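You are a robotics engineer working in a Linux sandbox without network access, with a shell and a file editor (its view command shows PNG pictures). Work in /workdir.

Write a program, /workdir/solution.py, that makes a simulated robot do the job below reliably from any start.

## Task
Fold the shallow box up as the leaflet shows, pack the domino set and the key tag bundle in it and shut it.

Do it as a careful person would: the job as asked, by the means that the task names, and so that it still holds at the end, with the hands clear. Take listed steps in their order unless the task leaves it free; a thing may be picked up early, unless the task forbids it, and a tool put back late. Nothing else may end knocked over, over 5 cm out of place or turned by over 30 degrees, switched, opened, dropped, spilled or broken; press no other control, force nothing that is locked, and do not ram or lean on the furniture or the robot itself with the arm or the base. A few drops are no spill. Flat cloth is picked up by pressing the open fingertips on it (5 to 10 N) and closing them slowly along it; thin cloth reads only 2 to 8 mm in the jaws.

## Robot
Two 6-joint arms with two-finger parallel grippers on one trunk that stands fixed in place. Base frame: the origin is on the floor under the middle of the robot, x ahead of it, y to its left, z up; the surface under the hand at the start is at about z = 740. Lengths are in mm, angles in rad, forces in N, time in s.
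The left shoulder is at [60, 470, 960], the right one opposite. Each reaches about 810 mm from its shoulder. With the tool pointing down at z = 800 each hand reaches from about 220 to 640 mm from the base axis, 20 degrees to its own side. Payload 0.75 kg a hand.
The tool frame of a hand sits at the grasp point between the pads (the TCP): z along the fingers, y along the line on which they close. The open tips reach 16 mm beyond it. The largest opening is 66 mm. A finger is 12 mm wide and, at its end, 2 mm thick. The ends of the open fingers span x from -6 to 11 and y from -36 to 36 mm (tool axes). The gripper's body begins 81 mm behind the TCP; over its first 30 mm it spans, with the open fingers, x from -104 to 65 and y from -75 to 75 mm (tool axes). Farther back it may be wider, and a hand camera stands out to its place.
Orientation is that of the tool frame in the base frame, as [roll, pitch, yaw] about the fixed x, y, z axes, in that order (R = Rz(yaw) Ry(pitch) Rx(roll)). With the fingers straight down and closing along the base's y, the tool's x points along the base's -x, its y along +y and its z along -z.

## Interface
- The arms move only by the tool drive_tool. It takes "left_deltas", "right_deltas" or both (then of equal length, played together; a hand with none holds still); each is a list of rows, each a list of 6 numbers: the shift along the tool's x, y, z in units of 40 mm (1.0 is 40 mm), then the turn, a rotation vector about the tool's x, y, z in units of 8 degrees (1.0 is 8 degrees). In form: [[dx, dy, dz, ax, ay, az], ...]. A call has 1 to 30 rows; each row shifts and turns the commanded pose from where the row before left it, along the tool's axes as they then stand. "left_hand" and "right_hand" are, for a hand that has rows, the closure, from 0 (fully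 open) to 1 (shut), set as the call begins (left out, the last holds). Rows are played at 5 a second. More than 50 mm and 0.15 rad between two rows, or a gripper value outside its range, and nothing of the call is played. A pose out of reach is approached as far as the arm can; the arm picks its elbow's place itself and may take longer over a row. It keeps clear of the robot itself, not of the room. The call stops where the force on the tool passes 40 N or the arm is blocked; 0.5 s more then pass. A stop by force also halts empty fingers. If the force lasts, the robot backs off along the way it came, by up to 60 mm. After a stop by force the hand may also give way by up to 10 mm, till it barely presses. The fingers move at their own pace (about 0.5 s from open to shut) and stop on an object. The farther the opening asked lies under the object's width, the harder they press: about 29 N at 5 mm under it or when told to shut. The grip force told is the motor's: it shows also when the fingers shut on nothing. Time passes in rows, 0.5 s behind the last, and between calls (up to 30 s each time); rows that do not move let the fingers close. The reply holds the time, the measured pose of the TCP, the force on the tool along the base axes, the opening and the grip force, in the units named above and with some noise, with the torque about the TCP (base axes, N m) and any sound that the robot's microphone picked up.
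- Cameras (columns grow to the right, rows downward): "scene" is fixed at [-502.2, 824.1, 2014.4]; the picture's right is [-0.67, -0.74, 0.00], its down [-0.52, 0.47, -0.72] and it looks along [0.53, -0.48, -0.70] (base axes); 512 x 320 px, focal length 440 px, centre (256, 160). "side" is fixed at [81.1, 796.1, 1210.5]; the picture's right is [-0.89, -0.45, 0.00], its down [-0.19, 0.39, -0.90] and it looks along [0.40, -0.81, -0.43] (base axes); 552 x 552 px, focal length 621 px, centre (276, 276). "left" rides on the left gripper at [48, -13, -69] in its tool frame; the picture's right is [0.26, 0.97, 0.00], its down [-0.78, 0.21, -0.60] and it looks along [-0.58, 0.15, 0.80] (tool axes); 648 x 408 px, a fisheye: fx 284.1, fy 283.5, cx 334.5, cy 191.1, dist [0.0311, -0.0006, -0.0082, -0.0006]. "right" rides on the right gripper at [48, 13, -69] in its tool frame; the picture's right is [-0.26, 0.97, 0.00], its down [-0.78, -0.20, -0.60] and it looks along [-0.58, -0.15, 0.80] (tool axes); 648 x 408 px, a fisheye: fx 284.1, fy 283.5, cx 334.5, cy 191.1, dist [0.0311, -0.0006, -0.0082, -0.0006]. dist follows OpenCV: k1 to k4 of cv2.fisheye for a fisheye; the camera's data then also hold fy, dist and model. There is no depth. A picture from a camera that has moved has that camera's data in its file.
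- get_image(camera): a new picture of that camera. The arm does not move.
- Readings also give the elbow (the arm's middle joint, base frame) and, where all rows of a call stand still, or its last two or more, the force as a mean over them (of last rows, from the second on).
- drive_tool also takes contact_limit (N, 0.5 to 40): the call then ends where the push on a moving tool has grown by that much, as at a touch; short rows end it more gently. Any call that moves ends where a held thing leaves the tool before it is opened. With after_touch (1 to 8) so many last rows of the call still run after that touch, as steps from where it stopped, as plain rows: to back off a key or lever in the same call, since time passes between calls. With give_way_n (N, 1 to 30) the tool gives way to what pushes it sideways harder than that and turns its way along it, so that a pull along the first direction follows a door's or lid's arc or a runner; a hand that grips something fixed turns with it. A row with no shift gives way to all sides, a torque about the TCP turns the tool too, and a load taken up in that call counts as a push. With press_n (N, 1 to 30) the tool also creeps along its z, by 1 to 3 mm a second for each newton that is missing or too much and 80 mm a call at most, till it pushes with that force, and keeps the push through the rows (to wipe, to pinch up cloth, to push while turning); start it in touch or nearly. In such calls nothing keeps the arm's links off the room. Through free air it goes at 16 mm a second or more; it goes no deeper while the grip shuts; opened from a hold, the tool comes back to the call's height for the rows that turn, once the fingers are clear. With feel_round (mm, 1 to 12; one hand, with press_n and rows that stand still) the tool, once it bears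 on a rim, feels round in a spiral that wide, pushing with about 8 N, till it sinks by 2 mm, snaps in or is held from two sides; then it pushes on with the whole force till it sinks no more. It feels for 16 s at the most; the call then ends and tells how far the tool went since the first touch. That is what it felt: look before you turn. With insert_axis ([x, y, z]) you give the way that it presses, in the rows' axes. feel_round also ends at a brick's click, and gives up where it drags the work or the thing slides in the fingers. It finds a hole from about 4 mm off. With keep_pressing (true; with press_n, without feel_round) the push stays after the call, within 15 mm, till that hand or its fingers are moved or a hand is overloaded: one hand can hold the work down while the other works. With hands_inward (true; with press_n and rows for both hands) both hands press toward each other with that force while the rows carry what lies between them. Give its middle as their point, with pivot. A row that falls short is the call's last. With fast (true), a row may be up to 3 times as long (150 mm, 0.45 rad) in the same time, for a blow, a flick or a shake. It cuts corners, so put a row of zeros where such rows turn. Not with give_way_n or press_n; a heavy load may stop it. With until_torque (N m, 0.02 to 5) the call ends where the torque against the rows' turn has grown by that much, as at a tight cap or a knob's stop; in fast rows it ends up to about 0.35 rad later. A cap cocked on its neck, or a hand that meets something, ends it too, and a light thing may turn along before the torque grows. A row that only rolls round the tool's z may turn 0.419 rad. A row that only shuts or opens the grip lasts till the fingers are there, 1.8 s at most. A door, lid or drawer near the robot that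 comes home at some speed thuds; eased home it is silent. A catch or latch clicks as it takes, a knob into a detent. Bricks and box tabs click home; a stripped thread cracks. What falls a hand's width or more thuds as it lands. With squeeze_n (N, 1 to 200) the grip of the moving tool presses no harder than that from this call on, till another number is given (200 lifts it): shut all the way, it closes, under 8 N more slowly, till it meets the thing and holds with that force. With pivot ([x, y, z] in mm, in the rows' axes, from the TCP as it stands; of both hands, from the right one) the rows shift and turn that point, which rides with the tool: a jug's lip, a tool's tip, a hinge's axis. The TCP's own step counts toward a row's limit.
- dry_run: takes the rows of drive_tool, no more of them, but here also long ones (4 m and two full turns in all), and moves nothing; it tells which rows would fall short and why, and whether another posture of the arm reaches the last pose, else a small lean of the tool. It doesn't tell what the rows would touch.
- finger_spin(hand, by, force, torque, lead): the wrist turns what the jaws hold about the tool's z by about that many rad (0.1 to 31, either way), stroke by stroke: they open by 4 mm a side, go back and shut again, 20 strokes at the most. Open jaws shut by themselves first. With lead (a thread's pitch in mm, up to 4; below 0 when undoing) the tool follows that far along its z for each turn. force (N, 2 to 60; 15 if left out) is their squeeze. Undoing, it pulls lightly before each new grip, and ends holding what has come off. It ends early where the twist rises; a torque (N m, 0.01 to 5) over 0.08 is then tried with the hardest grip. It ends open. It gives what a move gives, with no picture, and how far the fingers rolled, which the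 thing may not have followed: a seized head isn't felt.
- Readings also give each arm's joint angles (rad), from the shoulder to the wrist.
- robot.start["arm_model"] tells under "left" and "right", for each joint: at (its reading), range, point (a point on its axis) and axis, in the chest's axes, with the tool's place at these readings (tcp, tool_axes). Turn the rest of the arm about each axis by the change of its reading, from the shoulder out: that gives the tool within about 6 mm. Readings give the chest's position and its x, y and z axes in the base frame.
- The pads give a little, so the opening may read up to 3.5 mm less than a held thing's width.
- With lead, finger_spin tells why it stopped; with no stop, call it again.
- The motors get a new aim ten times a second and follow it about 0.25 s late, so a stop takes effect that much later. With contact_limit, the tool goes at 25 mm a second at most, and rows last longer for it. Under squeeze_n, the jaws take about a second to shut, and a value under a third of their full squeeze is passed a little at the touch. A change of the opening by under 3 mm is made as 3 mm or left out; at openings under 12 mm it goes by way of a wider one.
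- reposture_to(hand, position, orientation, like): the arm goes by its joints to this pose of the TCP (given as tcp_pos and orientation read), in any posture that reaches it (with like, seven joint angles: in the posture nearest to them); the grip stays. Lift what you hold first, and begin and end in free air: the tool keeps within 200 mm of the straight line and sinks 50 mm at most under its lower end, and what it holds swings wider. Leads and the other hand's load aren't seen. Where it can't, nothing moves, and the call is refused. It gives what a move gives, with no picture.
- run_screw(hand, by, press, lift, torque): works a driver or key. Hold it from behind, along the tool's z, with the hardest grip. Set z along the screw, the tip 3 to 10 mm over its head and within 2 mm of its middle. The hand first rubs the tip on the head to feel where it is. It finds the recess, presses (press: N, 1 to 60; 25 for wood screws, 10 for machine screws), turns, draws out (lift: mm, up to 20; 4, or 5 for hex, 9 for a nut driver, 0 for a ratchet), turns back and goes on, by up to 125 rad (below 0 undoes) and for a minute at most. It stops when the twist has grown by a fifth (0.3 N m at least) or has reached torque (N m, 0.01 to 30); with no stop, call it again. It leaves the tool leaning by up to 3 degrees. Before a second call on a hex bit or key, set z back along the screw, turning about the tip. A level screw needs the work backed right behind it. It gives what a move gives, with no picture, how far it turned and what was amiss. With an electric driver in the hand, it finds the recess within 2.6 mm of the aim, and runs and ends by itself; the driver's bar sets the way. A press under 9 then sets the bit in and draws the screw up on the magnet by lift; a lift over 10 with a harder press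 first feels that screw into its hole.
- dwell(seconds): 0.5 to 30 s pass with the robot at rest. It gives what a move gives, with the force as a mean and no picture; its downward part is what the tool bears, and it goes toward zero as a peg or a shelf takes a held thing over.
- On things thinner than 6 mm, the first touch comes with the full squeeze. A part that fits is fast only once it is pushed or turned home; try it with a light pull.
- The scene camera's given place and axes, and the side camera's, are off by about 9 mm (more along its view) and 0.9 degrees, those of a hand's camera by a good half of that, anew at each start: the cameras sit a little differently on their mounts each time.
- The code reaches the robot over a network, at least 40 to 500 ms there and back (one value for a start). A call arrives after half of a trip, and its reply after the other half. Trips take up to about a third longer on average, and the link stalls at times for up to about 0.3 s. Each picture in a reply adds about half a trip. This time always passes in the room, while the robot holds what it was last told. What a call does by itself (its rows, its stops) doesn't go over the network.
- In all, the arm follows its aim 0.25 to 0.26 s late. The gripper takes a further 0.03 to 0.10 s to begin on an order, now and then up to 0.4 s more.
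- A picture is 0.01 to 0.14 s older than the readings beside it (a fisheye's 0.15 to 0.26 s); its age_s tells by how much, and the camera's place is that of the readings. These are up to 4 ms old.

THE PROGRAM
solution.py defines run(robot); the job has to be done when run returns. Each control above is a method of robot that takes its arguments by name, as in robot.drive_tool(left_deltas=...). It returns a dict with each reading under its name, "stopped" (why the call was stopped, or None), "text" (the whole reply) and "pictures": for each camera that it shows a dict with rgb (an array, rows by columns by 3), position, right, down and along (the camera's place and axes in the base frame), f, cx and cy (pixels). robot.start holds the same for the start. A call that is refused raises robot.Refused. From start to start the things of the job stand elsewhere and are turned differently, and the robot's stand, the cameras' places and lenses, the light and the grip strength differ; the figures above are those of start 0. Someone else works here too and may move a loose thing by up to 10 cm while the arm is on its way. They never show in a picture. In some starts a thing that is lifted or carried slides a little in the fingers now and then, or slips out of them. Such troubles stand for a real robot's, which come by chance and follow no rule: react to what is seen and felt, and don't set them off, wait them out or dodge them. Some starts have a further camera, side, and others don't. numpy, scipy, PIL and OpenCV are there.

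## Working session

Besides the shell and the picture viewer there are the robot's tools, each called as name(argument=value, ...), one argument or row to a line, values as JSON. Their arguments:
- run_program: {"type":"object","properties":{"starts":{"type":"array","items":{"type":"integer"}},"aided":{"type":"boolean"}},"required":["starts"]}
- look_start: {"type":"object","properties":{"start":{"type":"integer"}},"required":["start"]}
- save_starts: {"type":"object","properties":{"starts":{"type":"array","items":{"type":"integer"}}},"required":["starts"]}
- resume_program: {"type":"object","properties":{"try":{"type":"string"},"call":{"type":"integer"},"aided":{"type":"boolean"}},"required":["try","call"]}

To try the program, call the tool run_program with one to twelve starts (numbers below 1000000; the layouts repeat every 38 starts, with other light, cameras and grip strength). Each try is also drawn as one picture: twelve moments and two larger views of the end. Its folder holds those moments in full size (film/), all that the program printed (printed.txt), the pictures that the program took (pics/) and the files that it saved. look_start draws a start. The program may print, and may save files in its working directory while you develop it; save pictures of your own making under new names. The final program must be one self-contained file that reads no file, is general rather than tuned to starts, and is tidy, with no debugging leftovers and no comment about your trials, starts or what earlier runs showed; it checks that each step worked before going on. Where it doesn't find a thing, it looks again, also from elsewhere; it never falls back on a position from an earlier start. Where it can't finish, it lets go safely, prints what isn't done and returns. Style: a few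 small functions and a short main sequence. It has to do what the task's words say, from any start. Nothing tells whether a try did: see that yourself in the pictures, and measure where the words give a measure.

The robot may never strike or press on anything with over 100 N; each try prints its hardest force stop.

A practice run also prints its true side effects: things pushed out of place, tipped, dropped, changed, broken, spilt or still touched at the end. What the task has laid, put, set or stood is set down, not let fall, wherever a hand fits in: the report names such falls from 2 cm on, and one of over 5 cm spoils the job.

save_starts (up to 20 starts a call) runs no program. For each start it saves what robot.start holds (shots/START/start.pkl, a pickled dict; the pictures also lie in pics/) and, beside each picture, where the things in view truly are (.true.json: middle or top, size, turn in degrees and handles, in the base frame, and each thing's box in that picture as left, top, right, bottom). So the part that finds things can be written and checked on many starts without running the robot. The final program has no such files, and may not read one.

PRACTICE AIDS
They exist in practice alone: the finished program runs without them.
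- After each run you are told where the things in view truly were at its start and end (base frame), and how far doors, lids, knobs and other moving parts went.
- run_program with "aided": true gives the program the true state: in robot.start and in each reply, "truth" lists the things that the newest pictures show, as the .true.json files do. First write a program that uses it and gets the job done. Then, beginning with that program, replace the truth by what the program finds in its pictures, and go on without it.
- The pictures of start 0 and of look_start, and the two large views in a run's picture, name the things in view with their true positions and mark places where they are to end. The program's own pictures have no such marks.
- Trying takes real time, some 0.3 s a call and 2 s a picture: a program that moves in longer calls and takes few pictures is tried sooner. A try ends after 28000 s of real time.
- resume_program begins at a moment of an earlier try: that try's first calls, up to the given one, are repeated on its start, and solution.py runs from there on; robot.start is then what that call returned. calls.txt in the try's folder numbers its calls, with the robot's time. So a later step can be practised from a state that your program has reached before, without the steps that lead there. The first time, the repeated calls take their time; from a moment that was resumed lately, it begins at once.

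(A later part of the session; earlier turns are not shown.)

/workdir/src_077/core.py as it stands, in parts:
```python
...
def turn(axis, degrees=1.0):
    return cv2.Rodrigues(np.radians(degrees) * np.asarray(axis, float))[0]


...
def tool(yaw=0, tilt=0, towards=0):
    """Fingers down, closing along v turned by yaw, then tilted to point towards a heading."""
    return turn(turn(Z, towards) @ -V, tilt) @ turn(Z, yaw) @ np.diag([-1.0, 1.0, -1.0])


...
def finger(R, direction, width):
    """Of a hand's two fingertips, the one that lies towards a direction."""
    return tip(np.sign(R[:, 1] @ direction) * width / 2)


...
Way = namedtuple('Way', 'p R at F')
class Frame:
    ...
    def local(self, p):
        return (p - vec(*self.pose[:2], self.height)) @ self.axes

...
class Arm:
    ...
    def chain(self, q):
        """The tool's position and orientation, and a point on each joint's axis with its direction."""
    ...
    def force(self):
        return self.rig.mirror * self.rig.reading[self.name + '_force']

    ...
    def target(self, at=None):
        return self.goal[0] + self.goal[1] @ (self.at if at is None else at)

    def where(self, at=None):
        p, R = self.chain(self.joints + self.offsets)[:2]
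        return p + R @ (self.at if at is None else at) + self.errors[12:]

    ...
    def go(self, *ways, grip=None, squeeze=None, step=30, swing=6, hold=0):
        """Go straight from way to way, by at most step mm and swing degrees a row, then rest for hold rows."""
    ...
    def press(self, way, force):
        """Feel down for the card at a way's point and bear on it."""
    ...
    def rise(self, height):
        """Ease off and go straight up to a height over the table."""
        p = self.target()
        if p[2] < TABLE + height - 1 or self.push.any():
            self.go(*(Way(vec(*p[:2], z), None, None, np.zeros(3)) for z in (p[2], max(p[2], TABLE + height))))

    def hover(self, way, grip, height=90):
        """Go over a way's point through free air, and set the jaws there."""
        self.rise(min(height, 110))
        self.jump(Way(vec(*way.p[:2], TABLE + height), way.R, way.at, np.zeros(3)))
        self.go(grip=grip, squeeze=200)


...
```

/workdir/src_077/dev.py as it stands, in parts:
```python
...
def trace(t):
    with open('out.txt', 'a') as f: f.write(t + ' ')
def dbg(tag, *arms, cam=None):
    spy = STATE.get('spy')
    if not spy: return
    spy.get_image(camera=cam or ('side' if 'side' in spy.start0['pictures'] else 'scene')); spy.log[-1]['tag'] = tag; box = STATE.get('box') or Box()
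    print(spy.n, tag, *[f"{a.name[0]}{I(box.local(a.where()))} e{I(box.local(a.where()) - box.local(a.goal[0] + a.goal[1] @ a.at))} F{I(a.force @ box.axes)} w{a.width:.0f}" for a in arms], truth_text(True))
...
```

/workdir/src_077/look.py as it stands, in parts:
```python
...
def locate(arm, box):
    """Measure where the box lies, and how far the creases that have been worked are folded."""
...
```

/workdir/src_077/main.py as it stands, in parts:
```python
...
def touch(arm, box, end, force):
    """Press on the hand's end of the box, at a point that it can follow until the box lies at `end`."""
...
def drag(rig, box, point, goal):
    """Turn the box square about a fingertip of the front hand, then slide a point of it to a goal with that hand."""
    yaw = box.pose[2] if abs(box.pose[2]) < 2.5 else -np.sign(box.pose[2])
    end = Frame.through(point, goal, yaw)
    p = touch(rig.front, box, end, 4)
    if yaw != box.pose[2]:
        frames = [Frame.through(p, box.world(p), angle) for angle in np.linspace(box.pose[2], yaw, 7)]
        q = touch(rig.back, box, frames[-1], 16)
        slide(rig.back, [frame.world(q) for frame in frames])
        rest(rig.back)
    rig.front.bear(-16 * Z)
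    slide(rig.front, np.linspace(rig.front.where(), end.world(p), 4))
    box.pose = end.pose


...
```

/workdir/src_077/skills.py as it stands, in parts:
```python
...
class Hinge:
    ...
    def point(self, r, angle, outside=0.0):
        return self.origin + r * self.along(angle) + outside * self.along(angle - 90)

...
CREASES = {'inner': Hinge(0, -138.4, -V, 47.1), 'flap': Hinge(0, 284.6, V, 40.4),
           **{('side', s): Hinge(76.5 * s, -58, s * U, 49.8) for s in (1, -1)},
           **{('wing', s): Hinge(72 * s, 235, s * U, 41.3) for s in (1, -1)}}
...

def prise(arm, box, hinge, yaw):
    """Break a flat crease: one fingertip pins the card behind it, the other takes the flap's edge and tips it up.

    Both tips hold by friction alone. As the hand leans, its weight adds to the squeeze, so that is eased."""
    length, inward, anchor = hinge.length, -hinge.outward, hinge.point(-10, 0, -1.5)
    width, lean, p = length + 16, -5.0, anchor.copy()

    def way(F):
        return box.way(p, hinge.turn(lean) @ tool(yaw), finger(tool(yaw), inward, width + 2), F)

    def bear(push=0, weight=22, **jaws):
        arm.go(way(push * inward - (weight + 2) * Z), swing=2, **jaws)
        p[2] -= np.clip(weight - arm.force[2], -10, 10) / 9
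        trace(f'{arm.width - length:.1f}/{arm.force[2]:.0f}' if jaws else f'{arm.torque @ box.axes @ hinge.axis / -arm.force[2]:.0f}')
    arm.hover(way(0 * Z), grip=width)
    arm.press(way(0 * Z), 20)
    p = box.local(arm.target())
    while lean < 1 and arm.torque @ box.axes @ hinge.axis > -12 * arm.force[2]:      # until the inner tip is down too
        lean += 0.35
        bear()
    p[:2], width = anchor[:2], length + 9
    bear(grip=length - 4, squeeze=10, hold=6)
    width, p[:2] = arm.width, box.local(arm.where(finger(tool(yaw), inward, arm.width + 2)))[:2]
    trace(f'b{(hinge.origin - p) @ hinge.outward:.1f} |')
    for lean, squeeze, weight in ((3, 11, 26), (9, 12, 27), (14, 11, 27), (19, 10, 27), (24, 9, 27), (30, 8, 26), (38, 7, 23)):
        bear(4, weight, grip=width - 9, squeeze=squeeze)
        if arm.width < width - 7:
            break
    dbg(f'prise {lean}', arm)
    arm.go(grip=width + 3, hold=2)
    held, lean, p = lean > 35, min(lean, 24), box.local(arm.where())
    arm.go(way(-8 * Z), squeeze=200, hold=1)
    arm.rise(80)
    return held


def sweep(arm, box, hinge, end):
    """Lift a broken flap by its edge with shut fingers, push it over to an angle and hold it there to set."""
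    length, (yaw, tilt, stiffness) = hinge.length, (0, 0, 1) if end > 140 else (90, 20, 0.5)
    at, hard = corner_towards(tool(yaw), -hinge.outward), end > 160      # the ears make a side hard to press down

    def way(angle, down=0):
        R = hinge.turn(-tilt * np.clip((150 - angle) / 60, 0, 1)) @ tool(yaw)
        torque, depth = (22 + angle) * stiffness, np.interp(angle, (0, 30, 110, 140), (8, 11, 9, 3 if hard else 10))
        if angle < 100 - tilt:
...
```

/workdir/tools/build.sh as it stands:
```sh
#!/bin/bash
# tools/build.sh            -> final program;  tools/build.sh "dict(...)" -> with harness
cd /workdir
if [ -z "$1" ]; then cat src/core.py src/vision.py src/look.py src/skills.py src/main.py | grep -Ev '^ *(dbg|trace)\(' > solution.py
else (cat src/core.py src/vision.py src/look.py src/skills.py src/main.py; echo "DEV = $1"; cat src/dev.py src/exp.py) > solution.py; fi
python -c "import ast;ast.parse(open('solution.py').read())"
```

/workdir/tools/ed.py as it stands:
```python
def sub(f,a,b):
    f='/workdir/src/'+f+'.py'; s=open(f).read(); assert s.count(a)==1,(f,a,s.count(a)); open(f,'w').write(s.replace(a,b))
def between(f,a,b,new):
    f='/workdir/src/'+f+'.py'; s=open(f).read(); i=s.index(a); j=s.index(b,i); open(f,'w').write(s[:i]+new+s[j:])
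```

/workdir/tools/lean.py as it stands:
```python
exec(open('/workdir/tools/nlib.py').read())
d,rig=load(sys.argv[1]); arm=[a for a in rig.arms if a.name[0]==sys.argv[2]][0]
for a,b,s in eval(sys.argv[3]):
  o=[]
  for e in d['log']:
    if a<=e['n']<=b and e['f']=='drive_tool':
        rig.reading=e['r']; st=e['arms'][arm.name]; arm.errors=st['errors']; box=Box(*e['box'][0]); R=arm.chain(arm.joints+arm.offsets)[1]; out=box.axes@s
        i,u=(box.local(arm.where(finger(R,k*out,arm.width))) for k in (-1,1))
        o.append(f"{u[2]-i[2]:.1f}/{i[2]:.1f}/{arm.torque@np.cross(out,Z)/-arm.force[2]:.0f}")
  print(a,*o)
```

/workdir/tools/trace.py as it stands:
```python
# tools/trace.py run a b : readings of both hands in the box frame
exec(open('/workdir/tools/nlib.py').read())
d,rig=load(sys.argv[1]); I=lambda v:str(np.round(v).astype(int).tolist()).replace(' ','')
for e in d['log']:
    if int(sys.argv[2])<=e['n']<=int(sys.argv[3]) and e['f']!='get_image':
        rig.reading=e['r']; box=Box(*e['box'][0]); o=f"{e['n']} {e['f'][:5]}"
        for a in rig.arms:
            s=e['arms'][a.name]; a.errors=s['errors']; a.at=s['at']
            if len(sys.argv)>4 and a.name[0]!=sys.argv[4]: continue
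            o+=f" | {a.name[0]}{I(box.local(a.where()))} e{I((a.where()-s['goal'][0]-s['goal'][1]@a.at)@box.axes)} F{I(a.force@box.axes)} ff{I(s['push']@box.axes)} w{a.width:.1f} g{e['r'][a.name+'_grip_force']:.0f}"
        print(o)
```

```bash
cd /workdir; python tools/trace.py 077_start9 157 196 | cut -c1-150
```

```text
157 repos | l[92,-299,250] e[151,-249,110] F[1,1,1] ff[0,0,0] w65.5 g0 | r[-330,379,250] e[1,0,0] F[0,0,-1] ff[0,0,0] w51.3 g0
158 repos | l[0,-22,93] e[-90,279,-157] F[0,-2,0] ff[0,0,0] w65.5 g0 | r[-330,379,250] e[1,0,0] F[0,1,0] ff[0,0,0] w51.3 g0
159 drive | l[0,-20,94] e[0,0,4] F[0,-2,1] ff[0,0,0] w0.0 g19 | r[-330,379,250] e[1,0,0] F[0,0,0] ff[0,0,0] w51.3 g0
160 drive | l[0,-18,13] e[0,2,0] F[0,1,0] ff[0,0,0] w0.0 g19 | r[-330,379,250] e[1,0,0] F[0,1,0] ff[0,0,0] w51.3 g0
161 drive | l[0,-19,6] e[0,1,-1] F[0,-1,2] ff[0,0,0] w0.0 g19 | r[-330,379,250] e[1,0,0] F[0,0,0] ff[0,0,0] w51.3 g0
162 drive | l[0,-18,6] e[0,2,1] F[0,-1,2] ff[0,0,0] w0.0 g19 | r[-330,379,250] e[1,0,0] F[1,1,0] ff[0,0,0] w51.3 g0
163 drive | l[-1,-18,5] e[-1,2,2] F[-1,-4,11] ff[0,0,0] w0.0 g18 | r[-330,379,250] e[1,0,0] F[1,0,0] ff[0,0,0] w51.3 g0
164 drive | l[0,-17,5] e[0,3,4] F[-1,-4,8] ff[0,0,0] w0.0 g19 | r[-330,379,250] e[1,0,0] F[1,1,0] ff[0,0,0] w51.3 g0
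165 drive | l[1,-16,6] e[1,4,7] F[-1,-7,15] ff[0,0,0] w0.0 g19 | r[-330,379,250] e[1,0,0] F[1,0,0] ff[0,0,0] w51.3 g0
166 drive | l[0,-16,6] e[0,0,1] F[-1,-1,0] ff[0,0,-4] w0.0 g19 | r[-330,379,250] e[1,0,0] F[0,0,0] ff[0,0,0] w51.3 g0
167 repos | l[0,-16,6] e[0,-1,0] F[0,-2,0] ff[0,0,-4] w0.0 g18 | r[-1,206,97] e[330,-173,-153] F[-1,1,0] ff[0,0,0] w51.3 g0
168 drive | l[0,-16,7] e[0,0,1] F[-1,-1,0] ff[0,0,-4] w0.0 g19 | r[1,206,98] e[1,1,8] F[-3,0,0] ff[0,0,0] w0.0 g18
169 drive | l[0,-16,7] e[0,0,1] F[0,-1,1] ff[0,0,-4] w0.0 g19 | r[0,205,14] e[0,0,1] F[-1,0,1] ff[0,0,0] w0.0 g18
170 drive | l[0,-16,7] e[0,0,1] F[0,-2,0] ff[0,0,-4] w0.0 g18 | r[-1,205,8] e[-1,0,1] F[-1,1,1] ff[0,0,0] w0.0 g17
171 drive | l[0,-16,7] e[0,0,1] F[-1,-1,-1] ff[0,0,-4] w0.0 g19 | r[3,206,9] e[3,1,4] F[0,1,2] ff[0,0,0] w0.0 g18
172 drive | l[1,-15,6] e[0,0,1] F[0,-1,0] ff[0,0,-4] w0.0 g18 | r[3,205,9] e[3,0,6] F[-2,0,4] ff[0,0,0] w0.0 g18
173 drive | l[1,-15,6] e[0,0,1] F[0,-1,0] ff[0,0,-4] w0.0 g19 | r[3,206,8] e[0,1,-1] F[3,-2,14] ff[0,0,-16] w0.0 g17
174 drive | l[1,-15,6] e[0,0,1] F[0,-1,0] ff[0,0,-4] w0.0 g19 | r[-20,207,8] e[-2,2,-1] F[8,0,10] ff[-4,0,-16] w0.0 g18
175 drive | l[1,-15,6] e[0,0,1] F[0,-1,0] ff[0,0,-4] w0.0 g19 | r[-40,206,8] e[-1,4,-1] F[8,1,13] ff[-4,-1,-20] w0.0 g18
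176 drive | l[1,-15,6] e[0,0,1] F[1,0,0] ff[0,0,-4] w0.0 g20 | r[-62,202,8] e[-2,4,-1] F[8,2,13] ff[-4,-1,-21] w0.0 g18
177 drive | l[0,-15,7] e[0,1,1] F[0,0,0] ff[0,0,-4] w0.0 g19 | r[-81,196,7] e[-2,5,-2] F[5,3,14] ff[-4,-1,-23] w0.0 g17
178 drive | l[0,-15,7] e[0,1,1] F[0,0,1] ff[0,0,-4] w0.0 g19 | r[-101,186,7] e[-2,3,-1] F[7,4,15] ff[-4,-2,-24] w0.0 g18
179 drive | l[0,-15,7] e[0,1,1] F[0,0,0] ff[0,0,-4] w0.0 g19 | r[-120,176,7] e[-2,3,-2] F[6,4,16] ff[-4,-2,-25] w0.0 g18
180 drive | l[0,-15,7] e[0,1,1] F[-1,0,-1] ff[0,0,-4] w0.0 g19 | r[-119,176,7] e[-3,7,-2] F[-1,7,27] ff[-4,-2,-25] w0.0 g18
181 drive | l[0,-15,7] e[0,1,1] F[0,-1,0] ff[0,0,-4] w0.0 g19 | r[-121,165,7] e[-5,-1,-2] F[0,5,10] ff[-4,-2,-19] w0.0 g17
182 drive | l[0,-15,7] e[0,1,1] F[-1,-1,0] ff[0,0,-4] w0.0 g19 | r[-122,163,6] e[-7,-8,-3] F[-7,6,27] ff[-4,-2,-22] w0.0 g18
183 drive | l[0,-15,7] e[0,1,1] F[0,0,0] ff[0,0,-4] w0.0 g19 | r[-120,162,7] e[2,-1,1] F[2,0,1] ff[0,0,-4] w0.0 g18
184 drive | l[0,-15,7] e[0,1,1] F[-1,0,0] ff[0,0,-4] w0.0 g19 | r[-120,163,88] e[1,0,-2] F[1,-1,-3] ff[0,0,0] w0.0 g18
185 drive | l[0,-15,7] e[0,1,1] F[-1,-1,0] ff[0,0,-4] w0.0 g19 | r[-121,163,118] e[1,0,-2] F[0,-1,-3] ff[0,0,0] w0.0 g17
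186 repos | l[0,-15,7] e[0,1,1] F[0,-1,0] ff[0,0,-4] w0.0 g19 | r[-327,378,250] e[-205,215,130] F[2,0,0] ff[0,0,0] w0.0 g17
187 drive | l[1,-16,5] e[1,-1,-1] F[0,3,18] ff[0,0,-16] w0.0 g18 | r[-328,379,249] e[3,0,-1] F[3,1,0] ff[0,0,0] w0.0 g18
188 drive | l[6,-14,5] e[-3,-1,-2] F[-8,-4,19] ff[4,1,-16] w0.0 g19 | r[-328,378,249] e[3,-1,-1] F[2,1,0] ff[0,0,0] w0.0 g18
189 drive | l[16,-12,5] e[-1,-1,-1] F[-8,-3,17] ff[4,1,-14] w0.0 g20 | r[-328,378,249] e[3,-1,-1] F[2,1,0] ff[0,0,0] w0.0 g18
190 drive | l[24,-10,5] e[0,-2,-2] F[-6,-3,15] ff[4,1,-14] w0.0 g19 | r[-328,378,249] e[3,-1,-1] F[2,1,1] ff[0,0,0] w0.0 g18
191 drive | l[28,-9,5] e[2,-3,-2] F[-7,-6,18] ff[4,1,-14] w0.0 g19 | r[-328,378,249] e[3,-1,-1] F[2,0,0] ff[0,0,0] w0.0 g18
192 drive | l[30,-8,6] e[1,0,1] F[1,4,1] ff[0,0,-4] w0.0 g19 | r[-329,378,249] e[2,-1,-1] F[1,0,0] ff[0,0,0] w0.0 g18
193 drive | l[26,-9,89] e[-2,0,-1] F[1,1,-2] ff[0,0,0] w0.0 g19 | r[-329,378,249] e[2,-1,-1] F[2,0,-1] ff[0,0,0] w0.0 g18
194 drive | l[1,-18,108] e[-2,0,-2] F[-1,0,-2] ff[0,0,0] w0.0 g19 | r[-89,500,249] e[1,-2,-1] F[2,0,0] ff[0,0,0] w0.0 g18
195 repos | l[-62,-52,132] e[-64,-34,22] F[1,0,-2] ff[0,0,0] w0.0 g19 | r[-89,500,249] e[1,-2,-1] F[1,0,0] ff[0,0,0] w0.0 g18
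196 drive | l[-62,-53,134] e[-2,-3,-6] F[1,1,-2] ff[0,0,0] w66.0 g0 | r[-89,500,249] e[1,-1,-1] F[1,0,0] ff[0,0,0] w0.0 g17
```

```bash
cd /workdir; grep -h " prise " runs/07[3456]_*/out.txt | cut -c1-170; ls -d runs/07*; python tools/lean.py 077_start9 r "[(923,932,-U),(955,963,-U),(1020,1033,-U),(850,865,U),(1050,1064,V)]"; python tools/lean.py 077_start9 l "[(581,593,-U),(510,524,U),(650,662,-V)]"
```

```text
. . . 7.7/22 5.2/23 b7.5 | . -1.0/20 -1.0/19 -1.3/23 -1.5/22 -1.5/22 -1.7/24 -2.0/26 -2.0/26 -2.2/25 416 prise 42 l[-68,-63,0] e[1,-2,0] F[-7,3,25] w48  RS43
. . . . . 7.7/14 7.7/17 b9.5 | . . . . 7.7/16 7.2/19 7.0/17 6.5/18 6.3/19 5.6/20 5.2/20 4.0/19 3.3/20 484 prise 42 r[58,234,5] e[-5,0,1] F[5,1,20] w45  LLW51
. . 9.8/25 10.0/24 b9.5 | . . 8.6/22 8.4/24 7.9/24 7.7/24 7.2/26 6.5/25 5.8/26 5.2/26 4.2/25 518 prise 42 r[-61,237,3] e[1,1,1] F[-7,-5,25] w46  RLW53
. . . . 10.8/12 11.0/20 b10.8 | . . . . . 5.7/17 5.2/17 3.6/16 3.3/19 -1.6/20 234 prise 19 l[60,-61,3] e[-5,-1,0] F[5,-2,20] w48  
. . . . 9.6/13 9.6/18 b9.6 | . . . . 9.4/17 9.2/18 8.8/17 8.3/20 7.8/18 7.3/22 6.5/20 5.7/22 -1.6/19 317 prise 42 l[60,-60,1] e[-7,-1,-2] F[5,-1,19] w48  LS19
8.1/26 8.1/26 b10.8 | . . . . . . . . . 8.0/31 7.5/26 7.0/24 6.5/26 6.2/25 5.6/25 4.9/23 4.1/25 3.3/26 395 prise 42 l[-63,-59,3] e[3,-1,2] F[-6,5,26] w53  RS55
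. . . 9.1/22 9.2/23 b8.9 | . . . . 5.4/24 4.7/27 3.9/25 3.8/25 3.8/26 3.5/25 3.1/25 2.7/27 2.2/27 433 prise 42 l[-3,-130,4] e[-2,0,1] F[3,-9,27] w49  IW39 WT8
. . . . 8.4/16 8.6/20 b9.6 | . . . . . . 2.4/16 1.4/15 1.2/19 1.0/18 0.7/21 0.5/18 0.2/22 -0.1/20 -0.7/20 231 prise 42 r[61,-62,2] e[-5,0,1] F[7,1,20] w49  RS45
. . . 7.5/24 7.7/22 b8.5 | . . . . . 2.8/27 2.6/28 2.1/26 2.0/24 1.7/27 1.4/28 1.2/27 0.7/28 0.2/27 312 prise 42 r[-69,-64,3] e[-1,-1,1] F[-9,3,27] w50  LS47
. . . 8.1/21 8.2/23 b9.1 | . . 6.0/24 5.7/23 5.5/24 5.3/24 5.1/24 4.8/25 4.6/25 4.1/26 3.6/27 349 prise 42 r[-5,-129,3] e[-1,0,2] F[5,-8,27] w51  IW34 WT12
. . . . 10.2/14 10.5/18 b9.9 | . . . . 10.0/17 9.5/17 9.3/17 8.9/20 8.4/20 7.7/20 7.0/19 6.1/20 -0.8/17 344 prise 42 l[59,-59,2] e[-7,1,0] F[5,1,17] w49  LS19
. . . 7.0/25 7.5/17 b8.5 | . . . 6.1/25 5.9/26 5.4/23 5.2/26 4.7/23 4.5/24 3.8/26 3.1/26 2.4/28 419 prise 42 l[-68,-63,3] e[0,-2,0] F[-8,4,28] w52  RS49
. . . 8.6/23 6.5/21 b6.4 | . . . . . 2.4/22 2.1/24 1.9/24 1.9/25 1.7/24 1.4/24 1.2/26 0.7/26 0.5/26 479 prise 42 l[-2,-131,3] e[0,1,2] F[5,-7,26] w48  IW42 WT4
runs/070_start1
runs/070_start13
runs/070_start22
runs/070_start34
runs/070_start7
runs/070_start9
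runs/071_start9
runs/072_start9
runs/073_start9
runs/074_start9
runs/075_start1
runs/075_start12
runs/075_start13
runs/075_start17
runs/075_start7
runs/075_start9
runs/076_start9
runs/077_start9
923 -4.8/6.7/-35 -4.3/5.9/-29 -3.8/5.5/-25 -3.4/5.0/-26 -3.3/5.3/-6 -3.1/5.1/33 -2.3/5.0/23 2.4/5.3/30 7.3/4.9/27 8.6/5.2/18
955 -5.1/6.8/-34 -4.3/6.3/-21 -4.0/6.0/-25 -3.4/5.0/-23 -3.2/4.8/18 -2.8/4.5/21 2.5/5.5/32 7.3/4.8/30 9.1/5.4/16
1020 -5.0/6.6/-36 -4.3/6.1/-28 -3.7/5.6/-20 -3.4/5.3/-23 -3.4/5.3/-18 -3.2/5.2/24 -2.5/5.2/28 2.5/5.5/27 7.1/5.2/25 10.5/5.8/25 14.2/5.8/20 17.4/5.5/21 21.1/5.9/17 25.4/6.1/16
850 -4.8/9.0/-7 -4.7/8.9/-17 -4.4/7.9/-32 -4.1/7.7/-25 -3.5/7.8/-28 -3.0/7.5/-25 -2.8/7.1/-23 -2.7/7.0/-25 -2.2/6.8/-1 -1.9/6.6/37 -1.3/6.6/29 2.6/6.6/28 7.6/6.3/33 11.7/6.6/31 15.5/6.1/27 16.9/6.6/17
1050 -5.0/7.8/-37 -5.0/7.8/-36 -5.0/7.8/-36 -3.9/6.5/-19 -3.7/6.5/-20 -3.2/5.9/-12 -3.1/5.8/15 -2.5/5.9/25 2.5/6.2/26 7.0/6.1/26 11.0/5.6/22 14.2/5.7/22 18.0/6.0/17 21.7/6.1/16 23.1/5.9/9
581 -5.6/6.7/-40 -5.1/6.3/-27 -4.4/5.8/-29 -4.0/4.6/-30 -3.5/4.7/-30 -3.1/4.2/-2 -3.1/4.2/6 -2.8/4.4/38 -2.3/4.5/32 2.8/4.0/33 8.7/3.9/31 12.9/3.9/36 14.5/4.1/22
510 -5.3/7.7/-27 -5.3/6.5/-36 -4.5/6.3/-27 -4.0/6.0/-31 -4.0/5.7/-28 -3.4/5.6/-29 -2.7/4.6/-3 -2.7/4.4/-1 -2.0/4.3/40 -1.6/4.1/35 3.2/4.8/33 9.0/4.3/34 13.6/4.4/34 18.0/4.3/29 19.8/4.6/18
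650 -3.9/5.0/-26 -3.7/4.6/-28 -3.0/3.9/-28 -3.0/3.9/-25 -2.7/4.0/35 -2.3/4.2/31 2.8/4.3/28 8.0/4.1/27 12.3/4.4/26 16.7/4.5/24 20.6/4.6/22 25.1/5.0/21 31.0/4.5/16
```

```bash
cd /workdir; cat > src/exp.py <<'EOF'
def experiment(rig, box):
    arm, hinge, yaw = rig.back, CREASES['wing', -1], -90
    for variant in 'ABCABCDD':
        length, inward, anchor = hinge.length, -hinge.outward, hinge.point(-10, 0, -1.5)
        width, lean, p = length + 16, -5.0, anchor.copy()
        def way(F):
            return box.way(p, hinge.turn(lean) @ tool(yaw), finger(tool(yaw), inward, width + 2), F)
        def cop(): return arm.torque @ box.axes @ hinge.axis / -arm.force[2]
        def dz():
            R = arm.chain(arm.joints + arm.offsets)[1]
            i, o = (box.local(arm.where(finger(R, k * box.axes @ inward, arm.width))) for k in (1, -1))
            return o[2] - i[2]
        def bear(push=0, weight=22, **jaws):
            arm.go(way(push * inward - (weight + 2) * Z), swing=2, **jaws)
            p[2] -= np.clip(weight - arm.force[2], -10, 10) / 9
        def show(t=''): trace(f'{t}{arm.width - length:.1f}/{cop():.0f}/{dz():.1f}')
        locate(arm, box)
        trace(variant)
        arm.hover(way(0 * Z), grip=width)
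        arm.press(way(0 * Z), 20)
        p = box.local(arm.target())
        while lean < 1 and cop() < 12:
            lean += 0.35; bear()
        show()
        p[:2], width = anchor[:2], length + 9
        bear(grip=length - 4, squeeze=10, hold=6); show('c')
        width, p[:2] = arm.width, box.local(arm.where(finger(tool(yaw), inward, arm.width + 2)))[:2]
        if variant in 'BD':
            bear(grip=width + 1, hold=3); show('o')
            for _ in range(8):
                lean -= 0.3; bear(); show()
                if cop() < 12: break
            if variant == 'D':
                for _ in range(8):
                    if cop() > 5: break
                    lean += 0.2; bear(); show()
            bear(4, 26, grip=width - 4, squeeze=12, hold=5); show('s')
            width = arm.width
        if variant == 'C':
            lean -= 0.7; bear(hold=1); show('r')
        trace('|')
        for lean, squeeze in ((3, 12), (7, 12), (10.5, 12), (10.5, 10), (10.5, 8), (10.5, 6), (10.5, 4), (10.5, 2), (10.5, 1)):
            bear(4, 27, grip=width - 6, squeeze=squeeze, hold=2)
            trace(f'{arm.width - length:.1f}g{rig.reading[arm.name + "_grip_force"]:.0f}')
            if arm.width < width - 4.5: break
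        dbg(f'{lean} {squeeze}', arm)
        arm.go(grip=width + 3, hold=2)
        p = box.local(arm.where())
        arm.go(way(-8 * Z), squeeze=200, hold=1)
        arm.rise(80)
EOF
tools/build.sh "dict(resume='077', exp=1)"; ls runs/077_start9/state*
```

```text
runs/077_start9/state1042.pkl
runs/077_start9/state1073.pkl
runs/077_start9/state1098.pkl
runs/077_start9/state1115.pkl
runs/077_start9/state1132.pkl
runs/077_start9/state1181.pkl
runs/077_start9/state1205.pkl
runs/077_start9/state1256.pkl
runs/077_start9/state1305.pkl
runs/077_start9/state152.pkl
runs/077_start9/state572.pkl
runs/077_start9/state638.pkl
runs/077_start9/state671.pkl
runs/077_start9/state698.pkl
runs/077_start9/state715.pkl
runs/077_start9/state734.pkl
runs/077_start9/state753.pkl
runs/077_start9/state776.pkl
runs/077_start9/state816.pkl
runs/077_start9/state913.pkl
```

resume_program(
  try="077_start9",
  call=913,
  aided=true,
)

```text
start 9: the program ran to its end; ended at 1162 s after 54 calls; force stops 1, the hardest at 42 N; side effects: flat box lid is still touched; picture: runs/078_start9/film.png
truly, at the start (base frame, mm): shallow box middle [395.0, 96.0, 741.0], turned -148.0 degrees; domino set middle [441.0, -310.0, 753.0], turned -174.0 degrees; shallow box inside top [396.0, 94.0, 743.0], turned -148.0 degrees; key tag bundle middle [579.0, 340.0, 752.0], turned 68.0 degrees; shallow box right back ear middle [365.0, -48.0, 741.0], turned to 0.0 degrees (shut 90.0, open 0.0); shallow box right lid wing middle [429.0, -132.0, 741.0], turned to 0.0 degrees (shut 90.0, open 0.0); shallow box front wall middle [339.0, 187.0, 741.0], turned to -0.0 degrees (shut 90.0, open 0.0); shallow box right side middle [308.0, 42.0, 741.0], turned to -0.0 degrees (shut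 90.0, open 0.0); shallow box wall top middle [324.0, 211.0, 741.0], turned to -0.0 degrees (shut 90.0, open 0.0); shallow box back wall middle [451.0, 5.0, 741.0], turned to -0.0 degrees (shut 90.0, open 0.0); shallow box left front ear middle [425.0, 241.0, 741.0], turned to -0.0 degrees (shut 90.0, open 0.0); shallow box inner wall middle [309.0, 235.0, 741.0], turned to 0.0 degrees (shut 90.0, open 0.0); shallow box lid middle [505.0, -81.0, 741.0], turned to 0.0 degrees (shut 90.0, open 0.0); shallow box left side middle [481.0, 149.0, 741.0], turned to -0.0 degrees (shut 90.0, open 0.0); shallow box right front ear middle [252.0, 134.0, 741.0], turned to -0.0 degrees (shut 90.0, open 0.0); shallow box left back ear middle [537.0, 59.0, 741.0], turned to 0.0 degrees (shut 90.0, open 0.0)
truly, at the end (base frame, mm): shallow box middle [419.0, 74.0, 742.0], turned 178.0 degrees; domino set middle [441.0, -430.0, 753.0], turned -180.0 degrees; shallow box inside top [419.0, 73.0, 743.0], turned 178.0 degrees; key tag bundle middle [444.0, 432.0, 752.0], turned 0.0 degrees; shallow box right lid wing middle [320.0, -133.0, 743.0], turned to 4.3 degrees (shut 90.0, open 0.0); shallow box lid middle [411.0, -134.0, 741.0], turned to 0.1 degrees (shut 90.0, open 0.0); shallow box lid flap middle [407.0, -231.0, 742.0], turned to 0.1 degrees (shut 90.0, open 0.0); shallow box right back ear middle [319.0, -20.0, 767.0], turned to -44.6 degrees (shut 90.0, open 0.0); shallow box back wall middle [415.0, -32.0, 742.0], turned to -0.1 degrees (shut 90.0, open 0.0); shallow box left lid wing middle [500.0, -140.0, 750.0], turned to 25.3 degrees (shut 90.0, open 0.0); shallow box left back ear middle [511.0, -27.0, 767.0], turned to -45.0 degrees (shut 90.0, open 0.0); shallow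 box right side middle [343.0, 77.0, 767.0], turned to 90.0 degrees (shut 90.0, open 0.0); shallow box left side middle [495.0, 71.0, 767.0], turned to 90.0 degrees (shut 90.0, open 0.0); shallow box inner wall middle [422.0, 149.0, 767.0], turned to 89.3 degrees (shut 90.0, open 0.0); shallow box wall top middle [422.0, 153.0, 792.0], turned to 89.8 degrees (shut 90.0, open 0.0); shallow box front wall middle [422.0, 156.0, 767.0], turned to 89.4 degrees (shut 90.0, open 0.0)
truly, parts that move: shallow box right back ear turns from 90 (shut) to 0 (open) degrees: 0 at the start, -78.4 to 0.1 on the way, -44.6 at the end; shallow box right lid wing turns from 90 (shut) to 0 (open) degrees: 0 at the start, 0 to 17.2 on the way, 4.3 at the end; shallow box front wall turns from 90 (shut) to 0 (open) degrees: -0 at the start, -0.1 to 90.5 on the way, 89.4 at the end; shallow box right side turns from 90 (shut) to 0 (open) degrees: -0 at the start, -0 to 160.8 on the way, 90 at the end; shallow box wall top turns from 90 (shut) to 0 (open) degrees: -0 at the start, -0.3 to 97.8 on the way, 89.8 at the end; shallow box back wall turns from 90 (shut) to 0 (open) degrees: -0 at the start, -0.1 to 0.3 on the way, -0.1 at the end; shallow box left front ear turns from 90 (shut) to 0 (open) degrees: -0 at the start, -78.9 to 147.6 on the way, 89.6 at the end; shallow box inner wall turns from 90 (shut) to 0 (open) degrees: 0 at the start, 0 to 109.4 on the way, 89.3 at the end
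ow 2 (right hand): the force on the tool passed its limit at 42 N (the readings are from after the stop); the commanded pose is now the measured one
967 failed l[-121,-321,250] e[0,0,0] F[0,-1,1] w0 r[-64,237,6] e[-3,0,0] F[-1,1,7] w52  RLW4
real 66
```

```bash
cd /workdir; cat runs/078_start9/out.txt | cut -c1-300; python tools/trace.py 078_start9 920 966 r
```

```text
resume (np.float64(0.0003333333333330302), '077_start9', 913)
917 at [418.4 -74.2 2.7] | d[-0.6 0.4 0.3] IW89 LBE-45 LLW25 LS90 RBE-45 RFE90 RS90 WT90
A 16.2/32/-3.2 c8.6/25/-2.7 | 8.4g11 8.2g10 2.4g0 932 10.5 12 r[-60,238,5] e[3,0,-1] F[-3,-2,23] w44  
B 16.7/31/-3.1 c9.8/25/-2.6 o11.8/29/-2.9 11.6/25/-3.2 11.6/8/-3.2 s8.4/-21/-3.2 | 7.7g11 7.7g10 7.2g9 7.2g9 7.2g10 7.2g7 7.5g6 7.5g2 7.5g3 965 10.5 1 r[-63,238,5] e[-2,1,-2] F[-8,1,28] w49  RLW17
966 STOP in row 2 (right hand): the force on the tool passed its limit 
FAILED 966 stopped in row 2 (right hand): the force on the tool passed its limit at 42 N (the readings are from after the stop); the commanded pose is now the measured one
967 failed l[-121,-321,250] e[0,0,0] F[0,-1,1] w0 r[-64,237,6] e[-3,0,0] F[-1,1,7] w52  RLW4
real 66
920 drive | r[-61,236,16] e[1,1,3] F[0,-1,1] ff[0,0,0] w57.5 g0
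921 drive | r[-61,236,9] e[1,1,2] F[0,0,1] ff[0,0,0] w57.5 g0
922 drive | r[-62,236,7] e[0,1,2] F[-1,1,6] ff[0,0,0] w57.5 g0
923 drive | r[-61,236,7] e[1,1,4] F[-2,5,15] ff[0,0,0] w57.7 g1
924 drive | r[-62,238,6] e[-1,2,-1] F[4,-3,16] ff[0,0,-20] w56.6 g0
925 drive | r[-62,238,6] e[-1,2,-2] F[6,-3,21] ff[0,0,-24] w56.4 g0
926 drive | r[-62,238,5] e[-1,2,-2] F[1,1,21] ff[0,0,-24] w56.8 g0
927 drive | r[-62,238,5] e[0,2,-2] F[-2,3,24] ff[0,0,-24] w57.5 g0
928 drive | r[-62,238,5] e[0,3,-2] F[-1,1,23] ff[0,0,-24] w49.9 g8
929 drive | r[-62,238,5] e[1,0,-2] F[-5,-3,22] ff[4,0,-29] w49.7 g11
930 drive | r[-62,238,5] e[0,0,-2] F[-4,-3,22] ff[4,0,-29] w49.5 g10
931 drive | r[-60,238,5] e[3,0,-1] F[-3,-2,23] ff[4,0,-29] w43.7 g0
933 drive | r[-63,238,5] e[-1,1,-1] F[-6,-2,28] ff[4,0,-29] w50.4 g0
934 drive | r[-64,238,6] e[-1,0,0] F[1,-2,2] ff[0,0,-8] w52.4 g0
935 drive | r[-64,238,79] e[-1,-1,-1] F[0,0,-2] ff[0,0,0] w52.7 g0
936 drive | r[-64,237,108] e[-1,-1,-2] F[-1,-1,-1] ff[0,0,0] w52.7 g0
937 repos | r[-61,264,134] e[2,25,24] F[0,-1,-2] ff[0,0,0] w52.7 g0
938 drive | r[-61,238,134] e[-1,3,-6] F[1,-1,-1] ff[0,0,0] w65.8 g0
939 dwell | r[-61,237,134] e[-1,2,-6] F[1,-1,-1] ff[0,0,0] w65.8 g0
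941 repos | r[-90,235,85] e[-30,0,-55] F[2,-2,-1] ff[0,0,0] w65.8 g0
942 drive | r[-61,235,88] e[1,0,-2] F[0,-2,-1] ff[0,0,0] w57.7 g0
943 drive | r[-60,236,13] e[2,1,0] F[0,-2,1] ff[0,0,0] w57.7 g0
944 drive | r[-60,236,7] e[2,1,0] F[0,2,7] ff[0,0,0] w57.7 g0
945 drive | r[-60,236,7] e[2,1,2] F[-2,4,15] ff[0,0,0] w58.0 g0
946 drive | r[-61,236,7] e[-1,1,-1] F[3,-1,20] ff[0,0,-20] w56.8 g0
947 drive | r[-61,238,5] e[-1,2,-2] F[4,-2,22] ff[0,0,-24] w56.4 g0
948 drive | r[-60,238,5] e[-1,2,-2] F[-2,3,24] ff[0,0,-24] w56.8 g0
949 drive | r[-60,238,5] e[-1,2,-3] F[-1,2,25] ff[0,0,-24] w56.8 g0
950 drive | r[-61,237,5] e[-1,2,-3] F[-1,2,22] ff[0,0,-24] w58.0 g1
951 drive | r[-61,237,5] e[1,2,-3] F[1,2,22] ff[0,0,-24] w51.1 g9
952 drive | r[-62,238,5] e[-2,1,-3] F[4,-5,13] ff[0,0,-24] w53.1 g2
953 drive | r[-62,238,5] e[-2,1,-2] F[3,-2,17] ff[0,0,-24] w52.9 g2
954 drive | r[-62,238,5] e[-2,1,-1] F[2,0,26] ff[0,0,-24] w52.9 g2
955 drive | r[-63,238,5] e[-2,1,-2] F[-3,-3,34] ff[4,0,-28] w49.7 g7
956 drive | r[-63,238,5] e[-3,1,-2] F[-8,0,24] ff[4,0,-29] w49.0 g11
957 drive | r[-63,238,5] e[-2,1,-3] F[-6,-1,23] ff[4,0,-29] w49.0 g10
958 drive | r[-63,238,5] e[-2,1,-2] F[-7,0,25] ff[4,0,-29] w48.5 g9
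959 drive | r[-63,238,5] e[-2,1,-2] F[-8,-1,25] ff[4,0,-29] w48.5 g9
960 drive | r[-63,237,5] e[-2,0,-1] F[-8,1,26] ff[4,0,-29] w48.5 g10
961 drive | r[-63,237,5] e[-2,0,-1] F[-8,0,26] ff[4,0,-29] w48.5 g7
962 drive | r[-63,237,5] e[-2,0,-1] F[-9,0,29] ff[4,0,-29] w48.8 g6
963 drive | r[-62,238,5] e[-2,0,-1] F[-8,0,24] ff[4,0,-29] w48.8 g2
964 drive | r[-63,238,5] e[-2,1,-2] F[-8,1,28] ff[4,0,-29] w48.8 g3
966 drive | r[-64,237,6] e[-3,0,0] F[-1,1,7] ff[4,0,-29] w52.2 g0
```

```bash
cd /workdir
python - <<'EOF'
exec(open('tools/ed.py').read())
between('src/skills.py', "def prise(", "def sweep(", '''def prise(arm, box, hinge, yaw):
    """Break a flat crease: one fingertip pins the card behind it, the other takes the flap's edge and tips it up.

    Both tips hold by friction alone, and the outer one only if it reaches right down to the table."""
    length, inward, anchor = hinge.length, -hinge.outward, hinge.point(-10, 0, -1.5)
    width, lean, p = length + 16, -5.0, anchor.copy()

    def way(F):
        return box.way(p, hinge.turn(lean) @ tool(yaw), finger(tool(yaw), inward, width + 2), F)

    def bear(push=0, weight=22, **jaws):
        arm.go(way(push * inward - (weight + 2) * Z), swing=2, **jaws)
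        p[2] -= np.clip(weight - arm.force[2], -10, 5) / 10
        trace(f'{arm.width - length:.1f}/{arm.force[2]:.0f}' if jaws else f'{arm.torque @ box.axes @ hinge.axis / -arm.force[2]:.0f}')

    def rock(step):
        """Lean until the weight is on the inner tip or, leaning back, until the outer one shares it."""
        nonlocal lean
        while -7 < lean < 1 and (arm.torque @ box.axes @ hinge.axis + 12 * arm.force[2]) * step > 0:
            lean += step
            bear()
    arm.hover(way(0 * Z), grip=width)
    arm.press(way(0 * Z), 20)
    p = box.local(arm.target())
    rock(0.35)
    p[:2], width = anchor[:2], length + 9
    bear(grip=length - 4, squeeze=10, hold=6)
    width, p[:2] = arm.width, box.local(arm.where(finger(tool(yaw), inward, arm.width + 2)))[:2]
    bear(grip=width + 1, hold=3)
    rock(-0.3)
    bear(4, 20, grip=width - 4, squeeze=12, hold=5)
    width = arm.width
    trace(f'b{(hinge.origin - box.local(arm.where(finger(tool(yaw), inward, arm.width + 2)))) @ hinge.outward:.1f} |')
    for lean, squeeze, weight in ((3, 11, 25), (9, 11, 26), (14, 11, 27), (19, 10, 27), (24, 9, 27), (30, 8, 26), (38, 7, 23)):
        bear(4, weight, grip=width - 9, squeeze=squeeze)
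        if arm.width < width - 7.5:
            break
    dbg(f'prise {lean}', arm)
    held, lean, p = lean > 35, min(lean, 24), box.local(arm.where())
    arm.go(Way(arm.where(), None, None, -15 * Z), grip=width + 3, hold=2)
    arm.go(way(-8 * Z), squeeze=200, hold=1)
    arm.rise(80)
    return held


''')
sub('src/main.py', "p = touch(rig.front, box, end, 4)", "p = touch(rig.front, box, end, 10)")
open('src/exp.py','w').write('def experiment(rig, box): pass\n')
EOF
sed -n '/^def prise/,/^def sweep/p' src/skills.py | tail -12; tools/build.sh "dict(resume='075', tries=4, skip=(5,6,7,8,9,10), stop=14)"
```

```text
        bear(4, weight, grip=width - 9, squeeze=squeeze)
        if arm.width < width - 7:
            break
    dbg(f'prise {lean}', arm)
    arm.go(grip=width + 3, hold=2)
    held, lean, p = lean > 35, min(lean, 24), box.local(arm.where())
    arm.go(way(-8 * Z), squeeze=200, hold=1)
    arm.rise(80)
    return held


def sweep(arm, box, hinge, end):Traceback (most recent call last):
  File "<stdin>", line 2, in <module>
  File "<string>", line 4, in between
FileNotFoundError: [Errno 2] No such file or directory: '/workdir/src/src/skills.py.py'
```

resume_program(
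  try="075_start9",
  call=152,
  aided=true,
)

```text
start 9: the program ran to its end; ended at 824 s after 575 calls; force stops 0; side effects: none; picture: runs/079_start9/film.png
truly, at the start (base frame, mm): shallow box middle [395.0, 96.0, 741.0], turned -148.0 degrees; domino set middle [441.0, -310.0, 753.0], turned -174.0 degrees; shallow box inside top [396.0, 94.0, 743.0], turned -148.0 degrees; key tag bundle middle [579.0, 340.0, 752.0], turned 68.0 degrees; shallow box right back ear middle [365.0, -48.0, 741.0], turned to 0.0 degrees (shut 90.0, open 0.0); shallow box right lid wing middle [429.0, -132.0, 741.0], turned to 0.0 degrees (shut 90.0, open 0.0); shallow box front wall middle [339.0, 187.0, 741.0], turned to -0.0 degrees (shut 90.0, open 0.0); shallow box right side middle [308.0, 42.0, 741.0], turned to -0.0 degrees (shut 90.0, open 0.0); shallow box wall top middle [324.0, 211.0, 741.0], turned to -0.0 degrees (shut 90.0, open 0.0); shallow box back wall middle [451.0, 5.0, 741.0], turned to -0.0 degrees (shut 90.0, open 0.0); shallow box left front ear middle [425.0, 241.0, 741.0], turned to -0.0 degrees (shut 90.0, open 0.0); shallow box inner wall middle [309.0, 235.0, 741.0], turned to 0.0 degrees (shut 90.0, open 0.0); shallow box lid middle [505.0, -81.0, 741.0], turned to 0.0 degrees (shut 90.0, open 0.0); shallow box left side middle [481.0, 149.0, 741.0], turned to -0.0 degrees (shut 90.0, open 0.0); shallow box right front ear middle [252.0, 134.0, 741.0], turned to -0.0 degrees (shut 90.0, open 0.0); shallow box left back ear middle [537.0, 59.0, 741.0], turned to 0.0 degrees (shut 90.0, open 0.0)
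truly, at the end (base frame, mm): shallow box middle [412.0, 84.0, 742.0], turned -179.0 degrees; domino set middle [441.0, -430.0, 753.0], turned -180.0 degrees; shallow box inside top [412.0, 82.0, 743.0], turned -179.0 degrees; key tag bundle middle [444.0, 432.0, 752.0], turned 0.0 degrees; shallow box right lid wing middle [324.0, -129.0, 748.0], turned to 20.9 degrees (shut 90.0, open 0.0); shallow box lid flap middle [415.0, -219.0, 750.0], turned to 25.7 degrees (shut 90.0, open 0.0); shallow box lid middle [414.0, -124.0, 741.0], turned to 0.0 degrees (shut 90.0, open 0.0); shallow box right back ear middle [314.0, -24.0, 752.0], turned to 0.1 degrees (shut 90.0, open 0.0); shallow box left lid wing middle [504.0, -127.0, 748.0], turned to 21.1 degrees (shut 90.0, open 0.0); shallow box back wall middle [413.0, -23.0, 742.0], turned to -0.0 degrees (shut 90.0, open 0.0); shallow box left back ear middle [513.0, -21.0, 751.0], turned to 0.0 degrees (shut 90.0, open 0.0); shallow box right side middle [313.0, 83.0, 752.0], turned to 25.2 degrees (shut 90.0, open 0.0); shallow box inner wall middle [410.0, 247.0, 745.0], turned to 8.3 degrees (shut 90.0, open 0.0); shallow box left side middle [512.0, 85.0, 751.0], turned to 21.1 degrees (shut 90.0, open 0.0); shallow box right front ear middle [312.0, 190.0, 752.0], turned to 0.1 degrees (shut 90.0, open 0.0); shallow box wall top middle [410.0, 219.0, 742.0], turned to 0.5 degrees (shut 90.0, open 0.0)
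truly, parts that move: shallow box right back ear turns from 90 (shut) to 0 (open) degrees: 0 at the start, 0 to 0.1 on the way, 0.1 at the end; shallow box right lid wing turns from 90 (shut) to 0 (open) degrees: 0 at the start, 0 to 49.4 on the way, 20.9 at the end; shallow box front wall turns from 90 (shut) to 0 (open) degrees: -0 at the start, -0.1 to -0 on the way, -0 at the end; shallow box right side turns from 90 (shut) to 0 (open) degrees: -0 at the start, -0 to 56.5 on the way, 25.2 at the end; shallow box wall top turns from 90 (shut) to 0 (open) degrees: -0 at the start, -0 to 14.6 on the way, 0.5 at the end; shallow box back wall turns from 90 (shut) to 0 (open) degrees: -0 at the start, -0.1 to -0 on the way, -0 at the end; shallow box left front ear turns from 90 (shut) to 0 (open) degrees: -0 at the start, -0 to -0 on the way, 0 at the end; shallow box inner wall turns from 90 (shut) to 0 (open) degrees: 0 at the start, 0 to 28.7 on the way, 8.3 at the end
-23 -7 6 33 9.1/21 b9.1 | 8.6/21 7.9/20 7.7/23 7.2/24 6.5/24 5.6/23 4.5/24 719 prise 38 r[-2,272,4] e[-1,-3,-1] F[5,5,24] w45  LF56
727 at [409.4 -82.9 -0.4] flap=22 | d[-0.6 1.7 0.2] LF26
real 528
```

```bash
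cd /workdir; cat runs/079_start9/out.txt | cut -c1-220
```

```text
resume (np.float64(0.0), '075_start9', 152)
== 2 loosen s+ 152
156 at [393.1 -96 -31.7] | d[0.1 0.6 -0] 
F10 F13 F14 F14 F14 F14 [0,-4] F26 [0,-4] F12 [3,3] F24 F15 F16 F16 [5,2] F18 [0,3] F17 [-3,3] F12 200 at [341 -95.8 -22.4] | d[-1 -0.2 0.2] 
F11 F14 F13 F14 F15 F15 [-3,-3] F22 [-2,-2] F15 [1,-1] F20 F16 F16 [4,1] F15 [-1,2] 241 at [358.1 -96.9 -13.5] | d[-0.8 -0.3 0.2] 
F10 F12 F13 F14 F13 F16 [-5,-5] F20 [-4,-5] F19 [-3,-4] F16 F19 F17 F17 [3,1] F14 [0,2] 283 at [403.5 -100.4 -1.2] | d[0.5 0.2 -0.6] 
F16 F20 F16 [3,1] F17 [0,1] 301 RETRY the box does not slide into place l[1,-20,87] e[-2,-1,-3] F[1,0,-2] w0 r[-111,497,250] e[1,0,0] F[1,0,-1] w0  
309 at [417 -98.1 -1.1] | d[0 -0.5 -0.4] 
-27 -32 -30 -27 -8 -0 39 8.2/16 b8.7 | 7.9/19 7.7/24 7.2/24 1.3/26 -3.1/26 331 prise 24 l[63,-58,2] e[-5,0,2] F[4,-1,26] w47  LS4
339 at [415.7 -97.6 -1.5] s+=4 | d[-0.3 0 -0.8] 
340 RETRY the flap slipped off the finger l[-57,-50,136] e[2,1,-4] F[2,1,0] w66 r[-118,494,251] e[0,0,1] F[-1,1,-1] w0  
-30 -36 -33 -27 5 22 7.2/15 b7.6 | 7.0/20 6.6/21 6.1/23 5.9/25 5.4/26 4.5/26 3.3/20 370 prise 38 l[67,-58,4] e[-2,0,4] F[9,1,20] w53  LS49
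378 at [412.1 -96.3 -2.7] s+=20 | d[-0.9 -0.7 -0.1] LS21
== 3 loosen s- 378
-26 -28 -29 -28 35 8.9/25 b9.2 | 8.4/20 8.2/22 7.7/23 7.2/24 6.8/26 1.3/21 401 prise 30 l[-63,-62,2] e[4,-2,-2] F[-4,4,21] w51  RS11
402 SHORT left   can't take that pose from this posture; short by 0.0 mm and 0.07 rad)
409 at [413.9 -93.4 -1.2] s-=14 | d[0.9 0.2 -0.6] 
410 RETRY the flap slipped off the finger l[-61,-50,137] e[2,0,-3] F[2,2,-1] w66 r[-114,491,251] e[0,0,0] F[-1,1,-1] w0  
-28 -27 -26 8 9 36 7.0/27 b7.8 | 6.8/20 6.1/21 5.6/24 5.2/24 4.5/24 3.6/24 2.4/23 438 prise 38 l[-66,-62,3] e[3,-2,-1] F[-5,4,23] w52  RS56
439 SHORT left  can't take that pose from this posture; short by 0.0 mm and 0.052 rad)
446 at [418.8 -90.9 2.8] s-=25 | d[0.8 -0.3 -0.6] RS25
== 4 loosen inner 446
F18 F17 F17 F18 F14 F17 [2,-1] F8 F12 F12 [0,2] 489 at [426.6 -104.5 2.2] | d[-0.4 -0.9 -0.2] 
F11 F12 F14 [2,1] 510 at [407.1 -98 1.2] | d[0.1 -0.4 -0.2] 
-27 -27 -27 22 7.6/21 b7.7 | 7.4/21 7.2/21 7.0/24 6.5/22 6.3/24 6.0/25 5.3/22 530 prise 38 l[-4,-127,4] e[-2,4,0] F[5,-6,22] w52  IW29 WT15
538 at [409 -96.1 -0.5] inner=10 | d[0 -0.5 0.1] IW8 WT0
== 11 loosen w+ 538
F19 F19 F12 [3,3] F18 [1,-1] 566 at [411.2 -71.8 -0.4] | d[0.2 0.8 0.2] 
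-24 -21 -23 -21 -22 -8 38 10.7/16 b10.2 | 10.2/21 10.0/22 9.5/23 9.1/25 8.4/26 7.7/25 5.8/17 589 prise 38 r[59,235,5] e[-3,0,3] F[8,0,17] w47  LLW48
597 at [410.1 -71.5 -0.2] w+=21 | d[0.1 1.1 0.4] LLW21
== 12 loosen w- 597
-20 3 28 8.6/23 b10.0 | 8.2/23 7.9/22 1.9/23 -2.2/20 616 prise 19 r[-58,238,4] e[4,1,-3] F[-2,-6,20] w39  RLW2
624 at [409.1 -71.6 -0.3] w-=16 | d[0.2 1 0.3] 
625 RETRY the flap slipped off the finger l[-97,-329,250] e[0,-1,0] F[1,0,0] w0 r[-60,236,136] e[1,1,-4] F[1,-1,-1] w66  
-25 -27 -11 22 9.1/22 b9.3 | 8.6/21 8.4/23 7.9/22 7.5/22 7.0/23 6.1/24 4.9/23 652 prise 38 r[-60,238,5] e[3,1,0] F[-5,-6,23] w46  RLW49
660 at [406.8 -71.3 -1] w-=24 | d[-1.2 1.3 -0.3] RLW21
== 13 loosen flap 660
-27 -25 -20 34 6.3/26 b6.8 | 6.3/20 5.8/22 5.6/23 5.1/24 4.9/26 -5.2/22 683 prise 30 r[-4,272,3] e[-2,-6,-3] F[6,4,22] w35  LF8
684 SHORT right  can't take that pose from this posture; short by 0.0 mm and 0.07 rad)
691 at [408.6 -73.8 -0.7] flap=7 | d[-0.4 1.8 -0.1] 
692 RETRY the flap slipped off the finger l[-94,-328,251] e[0,0,1] F[0,1,0] w0 r[-60,237,137] e[0,0,-3] F[2,-2,-1] w66  
-23 -7 6 33 9.1/21 b9.1 | 8.6/21 7.9/20 7.7/23 7.2/24 6.5/24 5.6/23 4.5/24 719 prise 38 r[-2,272,4] e[-1,-3,-1] F[5,5,24] w45  LF56
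727 at [409.4 -82.9 -0.4] flap=22 | d[-0.6 1.7 0.2] LF26
real 528
```

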